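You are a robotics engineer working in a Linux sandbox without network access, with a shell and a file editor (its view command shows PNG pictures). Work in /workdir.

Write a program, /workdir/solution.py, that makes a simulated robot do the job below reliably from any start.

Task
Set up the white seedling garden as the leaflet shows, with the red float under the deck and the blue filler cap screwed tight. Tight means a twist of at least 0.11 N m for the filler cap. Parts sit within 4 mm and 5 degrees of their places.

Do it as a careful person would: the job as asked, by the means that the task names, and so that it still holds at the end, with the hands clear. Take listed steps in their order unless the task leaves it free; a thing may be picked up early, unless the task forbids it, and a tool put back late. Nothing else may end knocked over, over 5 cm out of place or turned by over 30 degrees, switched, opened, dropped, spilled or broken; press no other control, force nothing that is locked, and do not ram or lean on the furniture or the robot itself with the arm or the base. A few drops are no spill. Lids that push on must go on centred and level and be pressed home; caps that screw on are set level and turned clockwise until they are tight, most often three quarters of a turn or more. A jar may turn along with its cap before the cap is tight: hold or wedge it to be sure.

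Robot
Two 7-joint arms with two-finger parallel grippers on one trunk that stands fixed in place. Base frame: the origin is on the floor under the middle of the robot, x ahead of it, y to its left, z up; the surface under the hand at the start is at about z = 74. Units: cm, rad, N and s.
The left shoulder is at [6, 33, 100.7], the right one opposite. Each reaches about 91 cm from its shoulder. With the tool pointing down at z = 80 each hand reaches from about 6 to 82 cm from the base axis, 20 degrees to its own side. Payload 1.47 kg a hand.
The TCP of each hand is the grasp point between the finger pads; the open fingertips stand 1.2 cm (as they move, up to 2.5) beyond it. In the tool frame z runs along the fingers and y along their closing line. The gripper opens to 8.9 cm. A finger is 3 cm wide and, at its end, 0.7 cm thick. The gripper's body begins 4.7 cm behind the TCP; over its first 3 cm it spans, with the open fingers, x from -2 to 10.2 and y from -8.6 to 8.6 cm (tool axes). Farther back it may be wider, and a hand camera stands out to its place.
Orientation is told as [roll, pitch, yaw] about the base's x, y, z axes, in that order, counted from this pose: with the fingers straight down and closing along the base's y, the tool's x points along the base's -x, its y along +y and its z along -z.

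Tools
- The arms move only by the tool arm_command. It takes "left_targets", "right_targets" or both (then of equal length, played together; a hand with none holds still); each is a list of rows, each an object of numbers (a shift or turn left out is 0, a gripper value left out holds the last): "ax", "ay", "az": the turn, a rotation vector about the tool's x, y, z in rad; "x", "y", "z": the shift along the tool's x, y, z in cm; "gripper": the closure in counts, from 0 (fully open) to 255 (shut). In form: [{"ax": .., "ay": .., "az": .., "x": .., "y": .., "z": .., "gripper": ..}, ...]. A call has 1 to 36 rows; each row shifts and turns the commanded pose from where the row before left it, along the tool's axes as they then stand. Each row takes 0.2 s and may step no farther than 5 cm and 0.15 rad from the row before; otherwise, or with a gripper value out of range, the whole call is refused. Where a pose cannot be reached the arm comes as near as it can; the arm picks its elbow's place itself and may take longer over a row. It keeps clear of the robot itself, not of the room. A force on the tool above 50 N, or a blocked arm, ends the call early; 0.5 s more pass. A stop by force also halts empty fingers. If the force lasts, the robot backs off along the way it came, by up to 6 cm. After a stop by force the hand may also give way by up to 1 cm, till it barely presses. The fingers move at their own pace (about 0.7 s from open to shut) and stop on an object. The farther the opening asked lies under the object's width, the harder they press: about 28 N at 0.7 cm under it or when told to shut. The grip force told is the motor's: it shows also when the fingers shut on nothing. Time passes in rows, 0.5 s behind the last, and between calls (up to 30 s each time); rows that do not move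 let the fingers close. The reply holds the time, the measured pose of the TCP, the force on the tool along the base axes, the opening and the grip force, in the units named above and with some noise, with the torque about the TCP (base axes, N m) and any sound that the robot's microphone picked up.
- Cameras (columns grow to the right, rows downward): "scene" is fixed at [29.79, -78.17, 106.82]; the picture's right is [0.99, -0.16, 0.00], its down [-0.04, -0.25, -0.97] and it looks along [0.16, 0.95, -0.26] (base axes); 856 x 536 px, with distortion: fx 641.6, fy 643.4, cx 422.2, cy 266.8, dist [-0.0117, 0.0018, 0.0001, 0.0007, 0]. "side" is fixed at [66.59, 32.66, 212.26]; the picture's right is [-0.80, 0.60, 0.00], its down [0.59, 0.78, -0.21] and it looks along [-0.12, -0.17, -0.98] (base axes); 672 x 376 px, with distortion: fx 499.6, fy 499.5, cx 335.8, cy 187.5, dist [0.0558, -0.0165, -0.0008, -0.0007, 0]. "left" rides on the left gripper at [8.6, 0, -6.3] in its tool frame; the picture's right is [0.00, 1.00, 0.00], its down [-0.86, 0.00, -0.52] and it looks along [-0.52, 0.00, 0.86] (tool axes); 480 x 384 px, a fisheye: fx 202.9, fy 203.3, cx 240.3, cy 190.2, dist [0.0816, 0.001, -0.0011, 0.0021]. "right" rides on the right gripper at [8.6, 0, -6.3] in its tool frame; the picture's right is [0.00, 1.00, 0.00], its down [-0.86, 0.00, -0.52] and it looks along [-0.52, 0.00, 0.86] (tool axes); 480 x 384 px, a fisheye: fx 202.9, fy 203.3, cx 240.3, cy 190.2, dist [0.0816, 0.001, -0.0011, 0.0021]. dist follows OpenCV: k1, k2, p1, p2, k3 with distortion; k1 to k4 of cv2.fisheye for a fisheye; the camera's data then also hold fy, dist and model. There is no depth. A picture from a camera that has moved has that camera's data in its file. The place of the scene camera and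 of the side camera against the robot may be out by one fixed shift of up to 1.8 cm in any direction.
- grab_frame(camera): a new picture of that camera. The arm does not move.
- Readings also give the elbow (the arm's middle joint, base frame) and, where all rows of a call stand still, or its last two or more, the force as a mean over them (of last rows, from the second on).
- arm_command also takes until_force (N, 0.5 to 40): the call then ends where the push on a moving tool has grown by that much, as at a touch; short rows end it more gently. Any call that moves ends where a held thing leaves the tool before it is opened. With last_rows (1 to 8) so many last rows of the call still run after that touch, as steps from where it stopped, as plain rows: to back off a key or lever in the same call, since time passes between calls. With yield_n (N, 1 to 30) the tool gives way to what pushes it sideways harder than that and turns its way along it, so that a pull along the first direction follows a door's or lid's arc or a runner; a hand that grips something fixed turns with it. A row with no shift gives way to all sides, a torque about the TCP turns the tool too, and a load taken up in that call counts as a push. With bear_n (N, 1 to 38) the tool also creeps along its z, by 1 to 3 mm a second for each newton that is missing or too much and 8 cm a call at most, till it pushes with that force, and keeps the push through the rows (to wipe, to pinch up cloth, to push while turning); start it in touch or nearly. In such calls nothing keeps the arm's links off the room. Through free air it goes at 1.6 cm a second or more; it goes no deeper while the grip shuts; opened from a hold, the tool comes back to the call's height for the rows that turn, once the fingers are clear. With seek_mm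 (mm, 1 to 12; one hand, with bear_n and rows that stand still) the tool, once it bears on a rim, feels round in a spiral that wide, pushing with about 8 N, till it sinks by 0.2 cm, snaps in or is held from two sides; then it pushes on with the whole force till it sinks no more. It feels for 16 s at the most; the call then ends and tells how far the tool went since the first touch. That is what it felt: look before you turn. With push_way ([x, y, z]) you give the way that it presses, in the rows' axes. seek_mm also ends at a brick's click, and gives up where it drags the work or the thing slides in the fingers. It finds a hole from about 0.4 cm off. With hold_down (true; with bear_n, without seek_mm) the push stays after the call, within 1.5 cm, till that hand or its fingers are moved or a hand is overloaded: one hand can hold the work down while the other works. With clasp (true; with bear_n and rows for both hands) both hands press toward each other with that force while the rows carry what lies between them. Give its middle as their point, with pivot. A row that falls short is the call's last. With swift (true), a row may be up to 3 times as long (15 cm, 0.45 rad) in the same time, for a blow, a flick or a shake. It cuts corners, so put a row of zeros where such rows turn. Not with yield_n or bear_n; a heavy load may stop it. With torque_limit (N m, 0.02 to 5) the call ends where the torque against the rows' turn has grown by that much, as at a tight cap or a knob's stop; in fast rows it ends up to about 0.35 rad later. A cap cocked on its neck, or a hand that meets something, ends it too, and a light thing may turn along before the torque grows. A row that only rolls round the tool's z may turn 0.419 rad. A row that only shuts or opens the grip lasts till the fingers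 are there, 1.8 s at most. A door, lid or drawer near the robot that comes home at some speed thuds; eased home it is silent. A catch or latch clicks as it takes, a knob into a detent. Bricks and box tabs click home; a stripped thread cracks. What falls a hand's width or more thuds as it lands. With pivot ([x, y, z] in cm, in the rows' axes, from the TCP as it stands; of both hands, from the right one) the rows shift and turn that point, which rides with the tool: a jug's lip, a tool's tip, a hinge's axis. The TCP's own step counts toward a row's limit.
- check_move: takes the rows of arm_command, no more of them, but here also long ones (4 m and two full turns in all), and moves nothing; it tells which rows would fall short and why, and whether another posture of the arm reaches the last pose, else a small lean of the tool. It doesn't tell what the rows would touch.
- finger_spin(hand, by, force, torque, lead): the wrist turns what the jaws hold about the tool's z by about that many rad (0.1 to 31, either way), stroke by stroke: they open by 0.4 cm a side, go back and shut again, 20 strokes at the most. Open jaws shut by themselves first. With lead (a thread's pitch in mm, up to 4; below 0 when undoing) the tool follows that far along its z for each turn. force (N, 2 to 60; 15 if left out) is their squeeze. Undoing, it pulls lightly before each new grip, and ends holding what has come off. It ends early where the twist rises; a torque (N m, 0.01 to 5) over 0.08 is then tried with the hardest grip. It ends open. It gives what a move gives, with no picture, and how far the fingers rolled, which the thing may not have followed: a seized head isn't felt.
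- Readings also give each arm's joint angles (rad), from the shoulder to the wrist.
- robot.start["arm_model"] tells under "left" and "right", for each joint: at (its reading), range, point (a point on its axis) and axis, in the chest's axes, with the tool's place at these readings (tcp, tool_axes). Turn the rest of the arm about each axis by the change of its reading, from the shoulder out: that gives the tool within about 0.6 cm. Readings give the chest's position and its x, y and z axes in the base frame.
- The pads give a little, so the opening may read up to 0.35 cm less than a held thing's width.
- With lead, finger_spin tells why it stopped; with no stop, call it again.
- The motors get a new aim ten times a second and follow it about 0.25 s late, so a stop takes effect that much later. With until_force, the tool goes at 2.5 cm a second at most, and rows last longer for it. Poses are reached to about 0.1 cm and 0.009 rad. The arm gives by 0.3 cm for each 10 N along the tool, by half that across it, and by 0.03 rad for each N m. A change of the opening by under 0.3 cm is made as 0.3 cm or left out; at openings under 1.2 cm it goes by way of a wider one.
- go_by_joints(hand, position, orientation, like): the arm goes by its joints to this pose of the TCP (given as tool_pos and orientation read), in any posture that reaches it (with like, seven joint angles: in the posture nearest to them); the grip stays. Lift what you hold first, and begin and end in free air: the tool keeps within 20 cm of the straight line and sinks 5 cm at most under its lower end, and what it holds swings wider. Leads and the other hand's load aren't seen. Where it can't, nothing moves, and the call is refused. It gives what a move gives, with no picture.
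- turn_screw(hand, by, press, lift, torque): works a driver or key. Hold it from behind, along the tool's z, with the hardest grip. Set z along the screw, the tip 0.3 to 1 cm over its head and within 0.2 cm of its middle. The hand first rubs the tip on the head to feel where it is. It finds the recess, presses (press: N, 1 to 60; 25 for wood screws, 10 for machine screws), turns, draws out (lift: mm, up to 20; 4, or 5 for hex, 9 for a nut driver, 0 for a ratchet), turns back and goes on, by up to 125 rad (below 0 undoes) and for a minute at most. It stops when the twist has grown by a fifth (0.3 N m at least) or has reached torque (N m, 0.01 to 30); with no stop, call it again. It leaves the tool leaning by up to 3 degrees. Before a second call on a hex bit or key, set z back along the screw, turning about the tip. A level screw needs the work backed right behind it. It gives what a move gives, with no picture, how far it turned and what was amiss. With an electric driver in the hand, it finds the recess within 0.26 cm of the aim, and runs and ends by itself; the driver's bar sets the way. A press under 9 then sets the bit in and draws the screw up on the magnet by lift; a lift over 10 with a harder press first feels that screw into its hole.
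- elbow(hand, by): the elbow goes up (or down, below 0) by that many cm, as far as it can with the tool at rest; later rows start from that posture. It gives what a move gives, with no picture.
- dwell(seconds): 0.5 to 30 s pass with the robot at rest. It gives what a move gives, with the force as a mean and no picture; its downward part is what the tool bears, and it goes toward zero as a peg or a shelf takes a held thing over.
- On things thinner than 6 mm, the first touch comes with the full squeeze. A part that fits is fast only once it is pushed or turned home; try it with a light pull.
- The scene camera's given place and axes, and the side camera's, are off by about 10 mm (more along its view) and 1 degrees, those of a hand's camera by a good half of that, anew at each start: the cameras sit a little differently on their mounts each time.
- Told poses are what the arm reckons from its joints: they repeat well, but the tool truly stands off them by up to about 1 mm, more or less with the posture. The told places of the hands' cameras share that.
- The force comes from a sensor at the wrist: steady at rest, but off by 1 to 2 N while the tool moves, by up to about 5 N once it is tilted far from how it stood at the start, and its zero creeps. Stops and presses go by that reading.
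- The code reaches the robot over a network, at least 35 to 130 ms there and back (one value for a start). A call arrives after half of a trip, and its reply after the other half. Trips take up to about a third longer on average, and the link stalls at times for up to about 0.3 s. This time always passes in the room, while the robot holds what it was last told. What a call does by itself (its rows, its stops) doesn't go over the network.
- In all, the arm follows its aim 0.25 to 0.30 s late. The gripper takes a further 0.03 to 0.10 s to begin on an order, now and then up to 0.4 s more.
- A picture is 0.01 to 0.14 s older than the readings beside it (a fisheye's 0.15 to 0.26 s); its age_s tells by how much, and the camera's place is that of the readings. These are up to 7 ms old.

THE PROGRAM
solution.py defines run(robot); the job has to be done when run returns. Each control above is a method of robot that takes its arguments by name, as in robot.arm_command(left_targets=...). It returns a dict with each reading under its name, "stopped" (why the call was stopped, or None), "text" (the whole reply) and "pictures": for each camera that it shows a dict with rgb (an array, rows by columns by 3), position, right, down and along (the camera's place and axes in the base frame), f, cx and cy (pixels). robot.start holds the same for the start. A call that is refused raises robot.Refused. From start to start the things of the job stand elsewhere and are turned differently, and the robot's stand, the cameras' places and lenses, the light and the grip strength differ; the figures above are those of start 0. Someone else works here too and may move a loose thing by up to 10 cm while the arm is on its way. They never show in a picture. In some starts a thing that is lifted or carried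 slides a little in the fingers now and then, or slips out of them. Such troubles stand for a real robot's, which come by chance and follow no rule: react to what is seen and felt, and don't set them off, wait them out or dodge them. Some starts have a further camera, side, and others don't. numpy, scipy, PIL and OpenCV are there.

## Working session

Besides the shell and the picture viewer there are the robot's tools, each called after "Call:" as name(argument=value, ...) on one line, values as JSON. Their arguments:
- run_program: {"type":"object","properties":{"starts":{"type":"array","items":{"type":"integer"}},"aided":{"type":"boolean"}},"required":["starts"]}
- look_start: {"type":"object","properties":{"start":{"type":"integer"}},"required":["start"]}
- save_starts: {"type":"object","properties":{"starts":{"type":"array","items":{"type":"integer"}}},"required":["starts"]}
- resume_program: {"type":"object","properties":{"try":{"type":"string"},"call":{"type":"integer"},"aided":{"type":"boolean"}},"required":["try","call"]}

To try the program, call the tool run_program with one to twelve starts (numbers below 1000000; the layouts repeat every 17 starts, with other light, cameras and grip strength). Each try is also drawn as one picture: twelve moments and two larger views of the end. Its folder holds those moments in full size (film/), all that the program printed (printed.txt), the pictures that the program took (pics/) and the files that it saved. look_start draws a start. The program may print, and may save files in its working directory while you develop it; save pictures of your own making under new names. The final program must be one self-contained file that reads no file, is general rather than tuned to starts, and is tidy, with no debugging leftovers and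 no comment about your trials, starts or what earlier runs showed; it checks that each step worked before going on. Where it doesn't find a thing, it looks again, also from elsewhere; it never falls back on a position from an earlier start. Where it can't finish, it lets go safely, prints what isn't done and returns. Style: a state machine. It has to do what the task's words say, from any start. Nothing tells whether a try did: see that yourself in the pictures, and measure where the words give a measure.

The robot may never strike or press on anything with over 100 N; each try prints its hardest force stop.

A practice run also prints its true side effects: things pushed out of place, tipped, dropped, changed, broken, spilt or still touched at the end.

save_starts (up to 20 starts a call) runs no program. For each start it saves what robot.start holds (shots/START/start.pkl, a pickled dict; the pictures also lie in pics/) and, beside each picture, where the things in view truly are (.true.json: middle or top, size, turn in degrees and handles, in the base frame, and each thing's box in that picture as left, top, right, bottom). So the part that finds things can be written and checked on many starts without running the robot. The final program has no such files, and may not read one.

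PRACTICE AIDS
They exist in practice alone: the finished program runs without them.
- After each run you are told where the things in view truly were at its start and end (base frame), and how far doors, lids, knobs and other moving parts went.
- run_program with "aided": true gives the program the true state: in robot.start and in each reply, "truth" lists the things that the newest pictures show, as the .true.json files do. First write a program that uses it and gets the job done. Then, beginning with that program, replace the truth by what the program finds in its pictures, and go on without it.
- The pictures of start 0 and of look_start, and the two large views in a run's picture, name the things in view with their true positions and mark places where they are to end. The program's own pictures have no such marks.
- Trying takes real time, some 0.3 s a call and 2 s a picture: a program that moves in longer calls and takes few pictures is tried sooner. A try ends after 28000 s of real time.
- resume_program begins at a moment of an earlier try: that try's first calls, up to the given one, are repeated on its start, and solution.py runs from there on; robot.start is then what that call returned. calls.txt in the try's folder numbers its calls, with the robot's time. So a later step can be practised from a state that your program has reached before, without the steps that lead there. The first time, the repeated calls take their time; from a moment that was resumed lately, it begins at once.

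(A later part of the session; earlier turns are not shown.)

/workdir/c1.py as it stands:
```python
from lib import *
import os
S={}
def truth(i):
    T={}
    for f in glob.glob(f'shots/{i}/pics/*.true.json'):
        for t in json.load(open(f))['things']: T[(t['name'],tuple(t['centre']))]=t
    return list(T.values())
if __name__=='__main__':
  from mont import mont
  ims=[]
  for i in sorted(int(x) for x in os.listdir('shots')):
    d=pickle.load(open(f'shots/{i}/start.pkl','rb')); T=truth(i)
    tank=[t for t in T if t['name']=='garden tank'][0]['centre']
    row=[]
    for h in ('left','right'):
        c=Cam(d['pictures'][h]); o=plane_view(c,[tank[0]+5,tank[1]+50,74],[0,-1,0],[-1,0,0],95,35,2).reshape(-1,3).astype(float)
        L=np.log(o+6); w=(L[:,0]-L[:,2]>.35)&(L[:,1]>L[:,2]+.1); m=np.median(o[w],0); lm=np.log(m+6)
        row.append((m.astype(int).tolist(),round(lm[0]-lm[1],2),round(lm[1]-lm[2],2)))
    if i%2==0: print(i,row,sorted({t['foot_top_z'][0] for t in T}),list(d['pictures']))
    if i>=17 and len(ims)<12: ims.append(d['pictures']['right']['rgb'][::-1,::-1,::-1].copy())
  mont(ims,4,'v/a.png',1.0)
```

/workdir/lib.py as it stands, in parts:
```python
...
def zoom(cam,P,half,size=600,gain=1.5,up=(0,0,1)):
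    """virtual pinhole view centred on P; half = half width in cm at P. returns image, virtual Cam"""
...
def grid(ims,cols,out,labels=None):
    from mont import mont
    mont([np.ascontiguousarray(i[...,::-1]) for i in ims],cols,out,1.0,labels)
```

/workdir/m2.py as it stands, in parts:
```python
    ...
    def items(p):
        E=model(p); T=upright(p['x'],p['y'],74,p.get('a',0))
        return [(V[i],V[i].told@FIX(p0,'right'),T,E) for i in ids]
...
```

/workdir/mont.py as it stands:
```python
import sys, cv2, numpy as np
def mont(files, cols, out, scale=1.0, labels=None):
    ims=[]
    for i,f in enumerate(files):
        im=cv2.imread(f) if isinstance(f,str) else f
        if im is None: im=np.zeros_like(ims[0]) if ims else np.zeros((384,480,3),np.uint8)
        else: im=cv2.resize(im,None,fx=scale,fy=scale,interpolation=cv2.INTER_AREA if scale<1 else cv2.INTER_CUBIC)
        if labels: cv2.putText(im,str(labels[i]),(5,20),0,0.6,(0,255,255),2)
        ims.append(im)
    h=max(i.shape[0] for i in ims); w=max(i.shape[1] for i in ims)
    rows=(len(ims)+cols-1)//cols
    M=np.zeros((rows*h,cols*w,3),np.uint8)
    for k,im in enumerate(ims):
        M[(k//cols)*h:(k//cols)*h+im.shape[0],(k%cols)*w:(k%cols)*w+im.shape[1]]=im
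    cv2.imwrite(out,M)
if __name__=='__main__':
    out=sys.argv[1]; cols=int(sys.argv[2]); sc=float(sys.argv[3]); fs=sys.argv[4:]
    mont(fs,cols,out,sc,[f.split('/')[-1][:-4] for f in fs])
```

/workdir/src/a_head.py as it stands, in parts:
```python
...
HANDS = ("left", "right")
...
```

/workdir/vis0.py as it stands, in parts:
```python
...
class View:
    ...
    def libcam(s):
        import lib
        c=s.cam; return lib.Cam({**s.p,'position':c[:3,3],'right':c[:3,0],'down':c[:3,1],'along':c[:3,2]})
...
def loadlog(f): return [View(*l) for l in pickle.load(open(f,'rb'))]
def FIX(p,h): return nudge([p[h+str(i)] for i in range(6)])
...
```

View /workdir/start0/pics/000_scene.png

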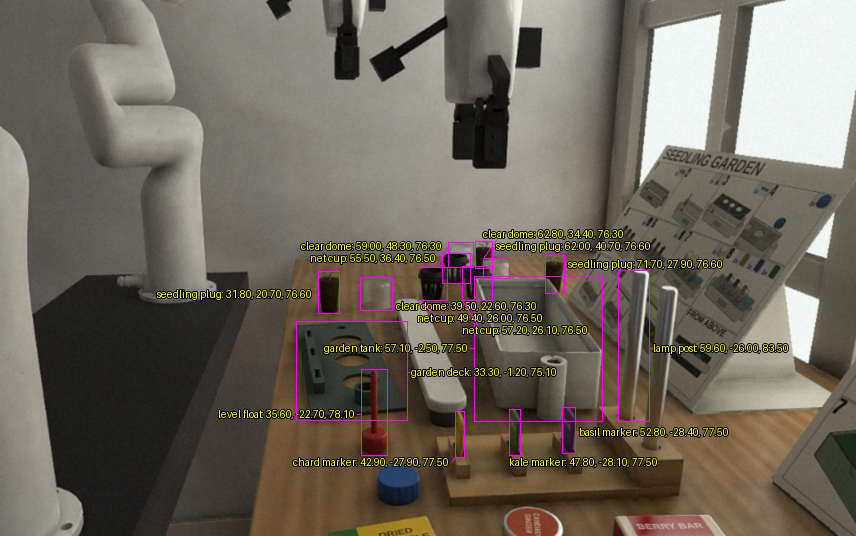

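```bash
cd /workdir && cat > t1.py <<'E'
import pickle, numpy as np, cv2
from mont import mont
L=pickle.load(open('runs/004_start0/log.pkl','rb'))
for i,(c,rd,p) in enumerate(L):
    if c in('left','right'): print(i,c,np.round(rd[c+'_tool_pos'],0),np.round(rd[c+'_orientation'],2))
    else: print(i,c)
idx=[i for i,(c,rd,p) in enumerate(L) if c in('left','right')][:20]
mont([L[i][2]['rgb'][::-1,::-1,::-1].copy() for i in idx],5,'v/a.png',0.8,idx)
print({k:(v if k!='rgb' else v.shape) for k,v in L[0][2].items()})
E
python3 t1.py; cat m1.py m2.py
```

```text
0 left [ 40.  35. 105.] [0.   0.   0.34]
1 scene
2 side
3 right [ 50. -20. 100.] [-0.  0.  0.]
4 scene
5 side
6 right [ 45. -15.  98.] [-0.    0.   -1.04]
7 scene
8 side
9 right [ 45. -10.  98.] [ 0.   -0.   -2.09]
10 scene
11 side
12 right [ 40. -10.  98.] [-0.    0.   -3.14]
13 scene
14 side
15 right [ 40. -25.  98.] [-0.   -0.    2.09]
16 scene
17 side
18 right [ 45. -25.  98.] [ 0.   -0.   -3.14]
19 scene
20 side
21 right [45.  0. 98.] [ 0.   -0.   -1.57]
22 scene
23 side
24 right [ 61. -13.  84.] [ 0.    0.54 -0.  ]
25 right [56.  8. 87.] [-0.   -0.15 -0.  ]
26 right [53. -2. 88.] [ 0.   -0.24 -0.  ]
27 right [ 54. -13.  87.] [ 0.   -0.16  0.  ]
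28 right [ 50. -14.  82.] [-0.    0.07  0.  ]
29 right [47. -2. 80.] [0.01 0.19 0.  ]
30 right [48. 10. 80.] [ 0.    0.19 -0.  ]
31 right [37.  8. 79.] [-0.    0.54 -0.  ]
32 right [37. -2. 79.] [-0.    0.54 -0.  ]
33 right [ 38. -12.  79.] [-0.    0.54 -0.  ]
34 right [ 34. -12.  82.] [ 0.   -0.07  0.  ]
35 right [33. -2. 82.] [ 0.   -0.07  0.  ]
36 right [33.  8. 82.] [ 0.   -0.06  0.  ]
37 right [ 35. -26.  84.] [ 0.   -0.07  0.  ]
38 right [ 40. -26.  82.] [0.   0.54 0.  ]
39 right [ 47. -28.  81.] [ 0.    0.54 -0.  ]
40 right [ 45. -28.  83.] [ 0.   -0.07  0.  ]
41 right [ 49. -28.  85.] [ 0.   -0.07 -0.  ]
42 right [ 45. -25. 100.] [-0.    0.   -1.05]
43 right [ 48. -28.  85.] [ 0.    0.02 -1.57]
44 right [ 59. -26.  93.] [-0.    0.02 -1.57]
45 right [ 36. -26.  83.] [-0.   -0.06 -1.57]
46 right [ 44. -28.  84.] [-0.    0.02  3.14]
47 right [33. -2. 82.] [0.   0.02 3.14]
48 right [ 45. -35. 105.] [ 0.   -0.   -1.58]
49 left [49. 28. 92.] [-0.   0.2 -0. ]
50 left [54. 26. 81.] [0.02 0.55 0.01]
51 left [49. 26. 84.] [ 0.   -0.12 -0.  ]
52 left [44. 23. 80.] [0.   0.54 0.  ]
53 left [39. 23. 84.] [-0.   -0.12  0.  ]
54 left [36. 21. 80.] [0.   0.54 0.  ]
55 left [32. 21. 84.] [ 0.   -0.06 -0.  ]
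56 left [36. 22. 84.] [ 0.   -0.06  1.57]
57 left [53. 26. 84.] [ 0.   -0.06  1.57]
58 left [52. 24. 90.] [-0.    0.02  2.44]
59 left [52. 26. 90.] [0.   0.02 3.14]
60 left [50. 28. 90.] [0.   0.37 1.57]
{'position': array([ 31.88,  32.07, 111.24]), 'right': array([-3.365e-01,  9.417e-01,  3.000e-04]), 'down': array([0.8069, 0.2882, 0.5154]), 'along': array([ 0.4853,  0.1738, -0.857 ]), 'f': 202.9, 'cx': 240.3, 'cy': 190.2, 'fy': 203.3, 'dist': array([ 0.0816,  0.001 , -0.0011,  0.0021]), 'model': 'fisheye', 'age_s': 0.239, 'rgb': (384, 480, 3)}
from vis0 import *
import lib
V=loadlog('runs/004_start0/log.pkl')
def deck(p):
    E=[prism('deck',oblong(p['L'],p['W']),0,p['t'])]
    for x in (-1,0,1): E.append(prism('deck',circle(p['hr'],x*p['hx'],p['hy']),0,p['t'],hole=True))
    E.append(prism('deck',circle(p['sr'],p['sx'],p['sy'],16),0,p['t'],hole=True))
    E.append(painted('dark',circle(p['nr'],p['nx'],p['ny'],24),p['nz']))
    for x in (-1,0,1): E.append(painted('dark',oblong(p['kl'],p['kw'],x*p['kx'],p['ky']),p['kz']))
    return E
p=dict(L=29.3,W=10.3,t=.3,hr=2.15,hx=6.8,hy=1,sr=.65,sx=-12.2,sy=1,nr=1.1,nx=12.2,ny=1,nz=2.2,kl=2.6,kw=.6,kx=6.8,ky=-4,kz=1.5,x=33.3,y=-1.2,a=np.radians(-85),z=74)
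for h in HANDS:
    for i in range(6): p[h+str(i)]=0.
ids=[3,6,9,12,15,18,21,29,31,32,33,34,35,36,37,38,39,45,47]
def items(p):
    E=deck(p); T=upright(p['x'],p['y'],p['z'],p['a'])
    return [(V[i],V[i].told@FIX(p,V[i].hand),T,E) for i in ids]
R=['right%d'%i for i in range(6)]
p=measure(items,p,R+['x','y','a'],(10,8,5,3))
G='L W t hr hx hy sr sx sy nr nx ny nz kl kw kx ky kz z'.split()
p=measure(items,p,R+['x','y','a']+G,(4,3,2,2))
pickle.dump(p,open('p004.pkl','wb'))
it=items(p)
lib.grid([overlay(it[k][0],it[k][2],it[k][3],carry(it[k][2],P),h,600) for k,P,h in [(11,[10,-1,1],6),(13,[-9,-1,1],7),(9,[0,-2,1],5)]],3,'v/a.png')
from vis0 import *
import lib
V=loadlog('runs/004_start0/log.pkl'); p0=pickle.load(open('p004.pkl','rb'))
for v in V:
    if v.hand=='right': v.fix=FIX(p0,'right')
ims=[]
def job(name,model,p,ids,G,show,reach=(6,4,3,2,2),pre=['x','y']):
    def items(p):
        E=model(p); T=upright(p['x'],p['y'],74,p.get('a',0))
        return [(V[i],V[i].told@FIX(p0,'right'),T,E) for i in ids]
    print(name); p=measure(items,p,pre,(8,5),verbose=False); p=measure(items,p,pre+G.split(),reach); it=items(p)
    for i,P,h in show: ims.append(overlay(V[i],it[0][2],it[0][3],carry(it[0][2],P),h,450))
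def tank(p):
    E=[prism('white',oblong(p['L'],p['W'],corner=.4),0,p['H'])]
    for s in (-1,1):
        E.append(prism('white',circle(p['sr'],s*p['sx'],p['sy'],24),0,p['sz'])); E.append(painted('dark',circle(p['hr'],s*p['sx'],p['sy'],20),p['sz']))
    E.append(prism('dark',circle(p['rr'],p['rx'],p['ry'],24),p['r0'],p['rz']))
    E.append(prism('dark',circle(p['ri'],p['rx'],p['ry'],24),p['r0'],p['rz'],hole=True))
    return E
job('tank',tank,dict(x=57.1,y=-2.5,a=np.radians(82),L=30,W=11,H=7,sr=1.35,sx=16.3,sy=0,sz=6.5,hr=.8,rr=1.7,rx=-12.2,ry=1.2,r0=.3,rz=1.5,ri=1.5),[3,6,9,12,15,18,21,24,25,26,27],'L W H sr sx sy sz hr rr rx ry r0 rz ri',[(24,[-14.5,0,5],5.5),(27,[-14.5,0,5],6),(25,[15,0,5],6)],pre=['x','y','a'])
def bar(p):
    return [prism('white',oblong(p['L'],p['W'],corner=p['c']),p['z0'],p['z1'])]+[prism('deck',circle(p['r'],s*p['sx'],0,24),0,p['z0']) for s in (-1,1)]
job('bar',bar,dict(x=44.5,y=-1.5,a=np.radians(-90),L=36.5,W=4,c=1.8,z0=1.5,z1=2.8,r=1.6,sx=16.3),[3,6,9,12,15,18,21,24,25,26,27,29,30,34,35,36,37,39,40,41,43],'L W z0 z1 r sx c',[(37,[16,0,1],4),(41,[16,0,1],4),(35,[0,0,1],10)],pre=['x','y','a'])
job('float',lambda p:[lathe('red',[(p['r'],0),(p['r'],p['h'])]),lathe('red',[(p['s'],p['h']),(p['s'],p['H'])])],dict(x=35.6,y=-22.7,r=1.25,h=1.8,s=.3,H=8.2),[28,33,34,37,38,39,40,43,45],'r h s H',[(37,[0,0,4],5)])
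c=V[38].libcam(); uv=np.argwhere((V[38].rgb[...,2].astype(int)-V[38].rgb[...,0])>50).mean(0)[::-1]; P=c.onz(uv,76); print(P)
job('cap',lambda p:[lathe('blue',[(p['r'],0),(p['r'],p['h'])])],dict(x=P[0],y=P[1],r=1.75,h=1.8),[28,34,37,38,39,40,41,43,45],'r h',[(34,[0,0,1],3)])
job('cup',lambda p:[lathe('dark',[(p['r0'],0),(p['r1'],p['z1']),(p['r2'],p['z1']),(p['r2'],p['z2']),(p['r3'],p['z2']),(p['r3'],p['H'])])],dict(x=49.4,y=26,r0=1.5,r1=2.0,z1=3.7,r2=2.6,z2=4,r3=2.2,H=5),[21,25,26,30],'r0 r1 z1 r2 z2 r3',[(25,[0,0,3],4),(30,[0,0,3],4)])
job('plug',lambda p:[lathe('dark',[(p['r0'],0),(p['r1'],p['H'])])],dict(x=31.8,y=20.7,r0=1.2,r1=1.65,H=5.2),[31,36,32,35,30],'r0 r1 H',[(36,[0,0,3],4)])
job('dome',lambda p:[lathe('clear',[(p['r0'],0),(p['r0'],p['H']-.3),(p['r0']-.3,p['H'])])],dict(x=39.5,y=22.6,r0=2.6,H=4.6),[31,36,30,29],'r0 H',[(30,[0,0,3],4)])
lib.grid(ims,4,'v/a.png')
```

View /workdir/v/a.png

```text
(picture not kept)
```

```bash
cd /workdir && cat > t2.py <<'E'
from c1 import *
for i in range(17):
    T=truth(i)+truth(i+17 if i!=1 else 35)
    D={}
    for t in T: D.setdefault(t['name'],{})[tuple(np.round(t['centre'][:2]).astype(int).tolist())]=t
    s=f'{i}: '
    for n in ['garden tank','garden deck','level float','chard marker','basil marker','lamp post','net cup','seedling plug','clear dome']:
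        s+=n.split()[-1][:4]+' '+''.join(f"({k[0]},{k[1]}"+(f",{t.get('turn_deg',t.get('yaw_deg'))}" if n.startswith('garden') else '')+')' for k,t in D.get(n,{}).items())+' '
    print(s)
print(truth(0)[0]); print({t['name'] for i in range(17) for t in truth(i)})
E
python3 t2.py; ls runs/004_start0; tail -30 runs/004_start0/printed.txt
```

```text
0: tank (57,-2,None) deck (33,-1,None) floa (36,-23) mark (43,-28) mark (53,-28) post (60,-26) cup (56,36)(49,26)(57,26) plug (32,21)(62,41)(72,28) dome (40,23)(63,34)(59,48) 
1: tank (63,-12,None) deck (40,-10,None) floa (39,-29) mark (48,-39) mark (58,-38) post (64,-35) cup (37,22)(58,26)(60,13) plug (38,12)(32,9)(68,41) dome (39,38)(46,28)(52,15) 
2: tank (69,-11,None) deck (46,-8,None) floa (50,-27) mark (48,-36) mark (58,-36) post (64,-33) cup (78,36)(41,38)(49,16) plug (44,29)(70,17)(56,26) dome (63,20)(80,14)(55,39) 
3: tank (67,-6,None) deck (43,-3,None) floa (44,-25) mark (51,-34) mark (61,-35) post (68,-32) cup (47,18)(40,29)(65,20) plug (48,30)(62,30)(76,26) dome (44,42)(56,46)(83,34) 
4: tank (63,4,None) deck (39,7,None) floa (35,-14) mark (48,-21) mark (58,-22) post (65,-20) cup (43,28)(58,31)(50,49) plug (49,38)(70,31)(62,40) dome (35,34)(76,43)(36,53) 
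5: tank (67,-2,None) deck (44,0,None) floa (46,-19) mark (52,-29) mark (62,-28) post (68,-24) cup (42,26)(52,22)(70,23) plug (58,44)(42,38)(44,51) dome (56,31)(66,39)(84,36) 
6: tank (73,5,None) deck (51,5,None) floa (45,-14) mark (54,-20) mark (64,-20) post (71,-18) cup (50,33)(84,43)(74,28) plug (53,56)(73,37)(65,31) dome (65,38)(53,25)(55,46) 
7: tank (52,-10,None) deck (29,-14,None) floa (32,-37) mark (40,-38) mark (50,-37) post (56,-34) cup (23,22)(47,16)(52,27) plug (24,7)(76,19)(68,28) dome (33,13)(36,24)(58,36) 
8: tank (65,-7,None) deck (42,-6,None) floa (46,-31) mark (52,-34) mark (62,-34) post (68,-32) cup (46,18)(62,22)(52,43) plug (45,25)(39,26)(58,34) dome (43,37)(78,28)(84,38) 
9: tank (57,-8,None) deck (34,-10,None) floa (31,-29) mark (44,-38) mark (54,-38) post (61,-35) cup (29,16)(46,14)(74,33) plug (32,24)(37,14)(55,36) dome (48,22)(48,39)(58,17) 
10: tank (63,-11,None) deck (39,-7,None) floa (39,-40) mark (48,-39) mark (58,-38) post (64,-34) cup (35,16)(49,26)(58,17) plug (44,14)(50,34)(68,21) dome (39,36)(76,34)(62,28) 
11: tank (68,6,None) deck (44,0,None) floa (48,-24) mark (54,-23) mark (64,-22) post (70,-18) cup (71,30)(43,28)(72,53) plug (66,45)(44,21)(53,32) dome (51,44)(41,40)(58,52) 
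12: tank (71,-6,None) deck (47,-5,None) floa (45,-34) mark (53,-34) mark (62,-32) post (68,-28) cup (51,21)(89,28)(69,19) plug (54,40)(82,21)(67,28) dome (56,32)(63,42)(71,41) 
13: tank (73,2,None) deck (48,4,None) floa (54,-24) mark (59,-23) mark (69,-23) post (75,-21) cup (47,27)(47,40)(71,55) plug (66,41)(72,33)(44,49) dome (74,41)(62,32)(82,43) 
14: tank (67,-8,None) deck (43,-3,None) floa (50,-39) mark (55,-36) mark (65,-37) post (72,-34) cup (42,20)(56,27)(76,16) plug (89,16)(47,28)(55,17) dome (51,38)(60,38)(80,30) 
15: tank (68,-8,None) deck (43,-13,None) floa (82,-31) mark (52,-32) mark (62,-32) post (69,-30) cup (69,16)(58,23)(40,26) plug (63,34)(46,35)(83,36) dome (48,24)(69,27)(43,44)(48,23) 
16: tank (63,-12,None) deck (38,-9,None) floa (43,-28) mark (48,-37) mark (58,-38) post (65,-37) cup (41,17)(43,38)(58,26) plug (34,30)(73,35)(61,17) dome (42,29)(69,24)(53,13) 
{'name': 'garden tank', 'centre': [57.1, -2.5, 77.5], 'size': [35.3, 11.0, 7.0], 'yaw': 82.0, 'tilt': 0, 'foot_top_z': [74.0, 81.0], 'box': [93, 182, 228, 246]}
{'level float', 'seedling plug', 'garden tank', 'basil marker', 'clear dome', 'lamp post', 'net cup', 'garden deck', 'kale marker', 'chard marker'}
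calls.txt
film
film.png
log.pkl
pics
printed.txt
solution.py
right [37.1  8.  79.1] [-0.06  0.06  0.02] dq [-0.01 -0.    0.02  0.   -0.01 -0.01  0.01] None 1.6
right [37.1 -2.  79.1] [-0.05  0.03  0.02] dq [-0.01 -0.    0.02  0.01 -0.01 -0.01  0.01] None 1.6
right [ 38.1 -12.   79.1] [-0.    0.04 -0.02] dq [-0.06  0.    0.07  0.   -0.02 -0.01  0.02] None 1.4
right [ 33.9 -12.   82.4] [-0.01  0.06  0.  ] dq [-0.01  0.    0.01  0.   -0.   -0.01  0.  ] None 2.1
right [32.9 -2.  82.4] [-0.03 -0.1  -0.01] dq [ 0.   -0.   -0.01  0.01 -0.   -0.    0.  ] None 2.3
right [32.9  8.  82.4] [0.01 0.01 0.03] dq [-0.05  0.    0.05 -0.01 -0.01  0.01  0.01] None 1.7
right [ 35.3 -26.   84.2] [0.03 0.01 0.02] dq [ 0.02 -0.   -0.02 -0.   -0.01  0.    0.01] None 2.8
right [ 40.1 -26.   82.1] [0.06 0.04 0.01] dq [ 0.01 -0.   -0.01 -0.    0.   -0.   -0.  ] None 2.5
right [ 47.1 -28.   81.1] [-0.04 -0.02  0.04] dq [ 0.01 -0.01 -0.01  0.01  0.01 -0.01 -0.01] None 2.4
right [ 45.  -28.   82.8] [-0.04  0.04 -0.03] dq [-0.03  0.    0.03  0.    0.01 -0.   -0.  ] None 2.9
right [ 49.3 -28.   85.2] [-0.01 -0.03  0.01] dq [ 0.02  0.03 -0.02  0.    0.04  0.   -0.03] None 8.1
right [ 45 -25 100] [-0.04  0.05  0.04] dq [ 0.04 -0.   -0.03  0.   -0.01  0.    0.01] None 6.5
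right [ 48.  -28.   85.2] [-0.03 -0.03 -0.02] dq [ 0.1  0.  -0.1 -0.   0.   0.  -0. ] None 1.6
right [ 59.  -25.5  92.6] [-0.07  0.04  0.04] dq [ 0.02 -0.   -0.02 -0.    0.01  0.   -0.  ] None 1.8
right [ 36.  -25.9  83.4] [-0.12 -0.01  0.02] dq [-0.01 -0.    0.01  0.    0.01  0.   -0.  ] None 2.3
right [ 44.5 -28.   84.4] [-0.07  0.    0.02] dq [-0.08 -0.    0.08  0.    0.02  0.   -0.01] None 2.6
right [33.5 -2.  82.4] [-0.06  0.05  0.05] dq [-0.07 -0.    0.07 -0.   -0.   -0.    0.  ] None 1.9
right [ 45 -35 105] [-0.04 -0.05  0.05] dq [ 0.02 -0.01 -0.02  0.01 -0.01 -0.    0.01] None 3.8
left [48.7 28.  91.6] [0.01 0.01 0.  ] dq [-0.    0.01 -0.   -0.    0.01  0.01 -0.01] None 7.9
left [54.1 26.  81.1] [0.17 0.13 0.33] dq [ 0.02  0.03 -0.04 -0.02  0.02  0.03 -0.01] None 2.0
left [49.5 26.  84.4] [-0.05  0.06 -0.01] dq [ 0.    0.02 -0.01 -0.    0.03  0.01 -0.02] None 2.5
left [43.6 22.6 80.1] [-0.    0.01  0.02] dq [-0.01 -0.01  0.02  0.   -0.01 -0.01  0.01] None 2.2
left [39.  22.6 84.4] [0.05 0.03 0.05] dq [ 0.04 -0.   -0.04 -0.   -0.02  0.    0.01] None 7.5
left [36.1 21.  80.1] [-0.    0.01 -0.  ] dq [ 0.  0. -0. -0. -0.  0.  0.] None 2.0
left [31.9 21.  84.4] [ 0.03  0.04 -0.04] dq [ 0.    0.   -0.   -0.   -0.01  0.    0.01] None 2.0
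left [36.  21.9 84.4] [ 0.02 -0.01  0.03] dq [-0.01 -0.    0.01 -0.    0.01  0.   -0.01] None 3.0
left [53.  25.9 84.4] [ 0.08  0.03 -0.04] dq [-0.01  0.    0.01 -0.   -0.    0.   -0.  ] None 1.8
left [51.9 24.4 89.6] [-0.03  0.02 -0.01] dq [ 0.04 -0.   -0.04 -0.   -0.    0.    0.  ] None 2.0
left [52.5 26.  89.6] [ 0.04 -0.03  0.01] dq [ 0.09  0.   -0.09 -0.    0.01  0.01 -0.01] None 1.8
left [50.  28.  89.7] [-0.04  0.    0.01] dq [-0.05 -0.    0.05  0.   -0.   -0.    0.  ] None 3.5
```

```bash
cd /workdir
cat > t1.py <<'E'
from vis0 import *
import lib
st=pickle.load(open('shots/0/start.pkl','rb'))
for h in HANDS: print(h,{k:np.round(v,3).tolist() for k,v in st['arm_model'][h].items()})
for i in range(17):
    s=pickle.load(open(f'shots/{i}/start.pkl','rb')); print(i,s['left_tool_pos'],s['left_joint angles'],s['right_tool_pos'])
V=loadlog('runs/004_start0/log.pkl'); p0=pickle.load(open('p004.pkl','rb'))
for v in V:
    if v.hand=='right': v.fix=FIX(p0,'right')
ims=[lib.zoom(V[i].libcam(),P,h,450)[0] for i,P,h in [(39,[43,-28,77.5],4.5),(40,[43,-28,77.5],4.5),(41,[48,-28,77.5],4.5),(43,[48,-28,77],9),(44,[58,-28,80],12),(46,[48,-28,77],9),(3,[75,0,85],28),(21,[75,0,85],28)]]
lib.grid(ims,4,'v/a.png')
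E
python3 t1.py
```

```text
Traceback (most recent call last):
  File "/workdir/t1.py", line 4, in <module>
    for h in HANDS: print(h,{k:np.round(v,3).tolist() for k,v in st['arm_model'][h].items()})
                               ~~~~~~~~^^^^^
numpy._core._exceptions._UFuncOutputCastingError: Cannot cast ufunc 'multiply' output from dtype('float64') to dtype('bool') with casting rule 'same_kind'
```

View /workdir/v/a.png

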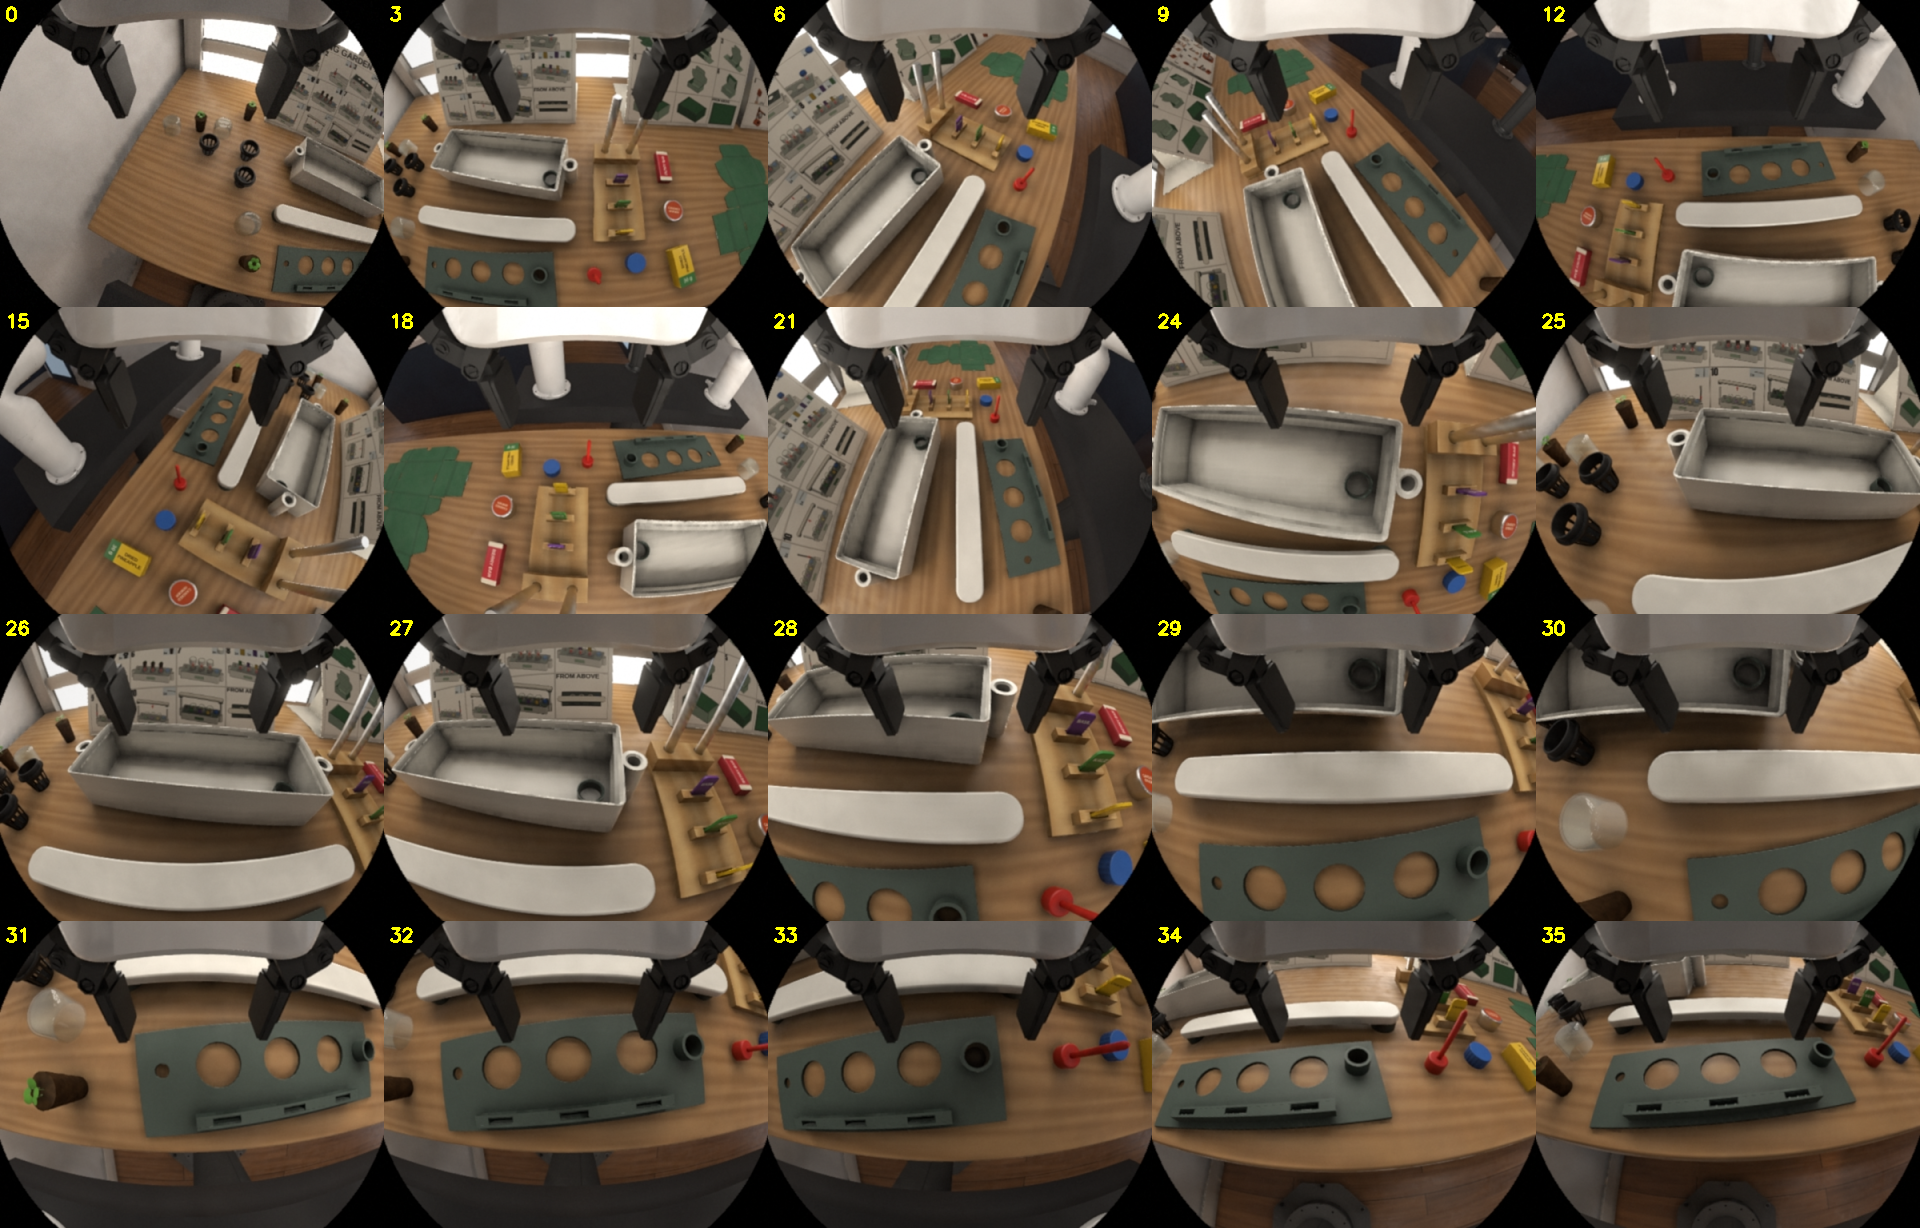

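```bash
cd /workdir && sed -i 's/{k:np.round(v,3).tolist() for k,v in st\[.arm_model.\]\[h\].items()}/st["arm_model"][h]/' t1.py && python3 t1.py
```

```text
left {'at': [0.90914, -0.53407, -0.30194, 2.10015, -0.15202, 1.55526, -2.49198], 'range': [[-3.05433, 3.05433], [-2.02458, 2.05949], [-3.05433, 3.05433], [-0.05236, 3.15905], [-3.05433, 3.05433], [-1.65806, 3.10669], [-3.05433, 3.05433]], 'point': [[6.0, 33.0, 0.0], [6.0, 33.0, 0.0], [-3.16, 44.77, 25.22], [0.72, 42.32, 27.77], [28.79, 22.48, 34.91], [28.79, 22.48, 34.91], [34.85, 17.88, 25.22]], 'axis': [[0.0, 0.0, -1.0], [0.789, 0.6144, 0.0], [0.3128, -0.4016, -0.8608], [0.596, 0.7886, -0.1514], [-0.7963, 0.6047, 0.0151], [0.6048, 0.7964, 0.0001], [-0.0004, 0.0002, 1.0]], 'slides': [False, False, False, False, False, False, False], 'tcp': [34.86, 17.88, 10.24], 'tool_axes': [[-1.0, -0.0002, -0.0004], [-0.0002, 1.0, -0.0002], [0.0004, -0.0002, -1.0]]}
right {'at': [1.82265, -0.38624, -1.22348, 1.99404, -0.37682, 1.30254, -2.41187], 'range': [[-3.05433, 3.05433], [-2.02458, 2.05949], [-3.05433, 3.05433], [-0.05236, 3.15905], [-3.05433, 3.05433], [-1.65806, 3.10669], [-3.05433, 3.05433]], 'point': [[6.0, -33.0, 0.0], [6.0, -33.0, 0.0], [8.75, -43.69, 27.14], [13.12, -40.85, 27.82], [41.09, -19.73, 25.74], [41.09, -19.73, 25.74], [46.78, -14.66, 16.05]], 'axis': [[0.0, 0.0, 1.0], [-0.9684, -0.2492, 0.0], [0.0939, -0.3648, 0.9264], [-0.5468, 0.7587, 0.3542], [0.72, 0.6419, -0.2636], [-0.6657, 0.7463, -0.0009], [0.0017, 0.0003, -1.0]], 'slides': [False, False, False, False, False, False, False], 'tcp': [46.8, -14.66, 1.07], 'tool_axes': [[-1.0, 0.0014, -0.0017], [0.0014, 1.0, 0.0003], [0.0017, 0.0003, -1.0]]}
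0 [34.86, 17.88, 110.93] [0.909, -0.534, -0.302, 2.1, -0.152, 1.555, -2.492] [46.81, -14.65, 101.76]
1 [42.8, 17.66, 102.06] [0.682, -0.278, -0.255, 2.162, -0.073, 1.248, -2.683] [42.17, -18.97, 104.52]
2 [36.76, 13.48, 109.31] [0.654, -0.382, -0.07, 2.056, -0.026, 1.468, -2.55] [37.78, -10.61, 108.04]
3 [34.36, 18.79, 110.5] [0.799, -0.553, -0.236, 2.136, -0.122, 1.546, -2.539] [44.11, -14.25, 106.77]
4 [39.35, 24.49, 108.83] [1.297, -0.679, -0.719, 2.101, -0.426, 1.585, -2.445] [46.17, -2.72, 104.98]
5 [38.36, 25.92, 107.66] [0.977, -0.614, -0.548, 2.183, -0.305, 1.504, -2.604] [45.6, -7.89, 104.12]
6 [36.77, 28.15, 108.32] [1.393, -0.93, -0.728, 2.178, -0.571, 1.721, -2.334] [45.91, -5.78, 104.68]
7 [42.29, 18.86, 101.85] [0.45, -0.298, -0.068, 2.197, -0.021, 1.241, -2.751] [43.47, -15.9, 103.7]
8 [40.88, 21.66, 104.03] [0.654, -0.398, -0.284, 2.204, -0.112, 1.323, -2.721] [43.62, -15.34, 102.98]
9 [39.96, 23.33, 105.43] [0.36, -0.429, -0.066, 2.206, -0.028, 1.365, -2.836] [44.95, -11.01, 104.32]
10 [40.36, 22.63, 106.71] [0.382, -0.408, -0.072, 2.15, -0.03, 1.398, -2.819] [42.33, -18.72, 100.85]
11 [35.75, 29.42, 110.3] [0.922, -0.726, -0.508, 2.168, -0.328, 1.628, -2.635] [38.78, -5.37, 107.78]
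12 [34.53, 18.45, 110.49] [0.846, -0.548, -0.264, 2.128, -0.138, 1.546, -2.519] [37.97, -9.55, 107.07]
13 [47.37, 43.64, 105.91] [-1.456, -0.384, 1.011, 1.955, 0.328, 1.408, 2.609] [39.01, -3.4, 105.1]
14 [42.05, 19.38, 108.69] [0.485, -0.316, -0.101, 2.016, -0.031, 1.44, -2.749] [42.85, -17.53, 106.93]
15 [40.35, 22.73, 108.98] [0.869, -0.457, -0.443, 2.079, -0.192, 1.482, -2.656] [37.23, -12.25, 107.31]
16 [40.95, 21.52, 104.89] [0.433, -0.379, -0.096, 2.178, -0.037, 1.34, -2.789] [43.93, -14.68, 101.43]
```

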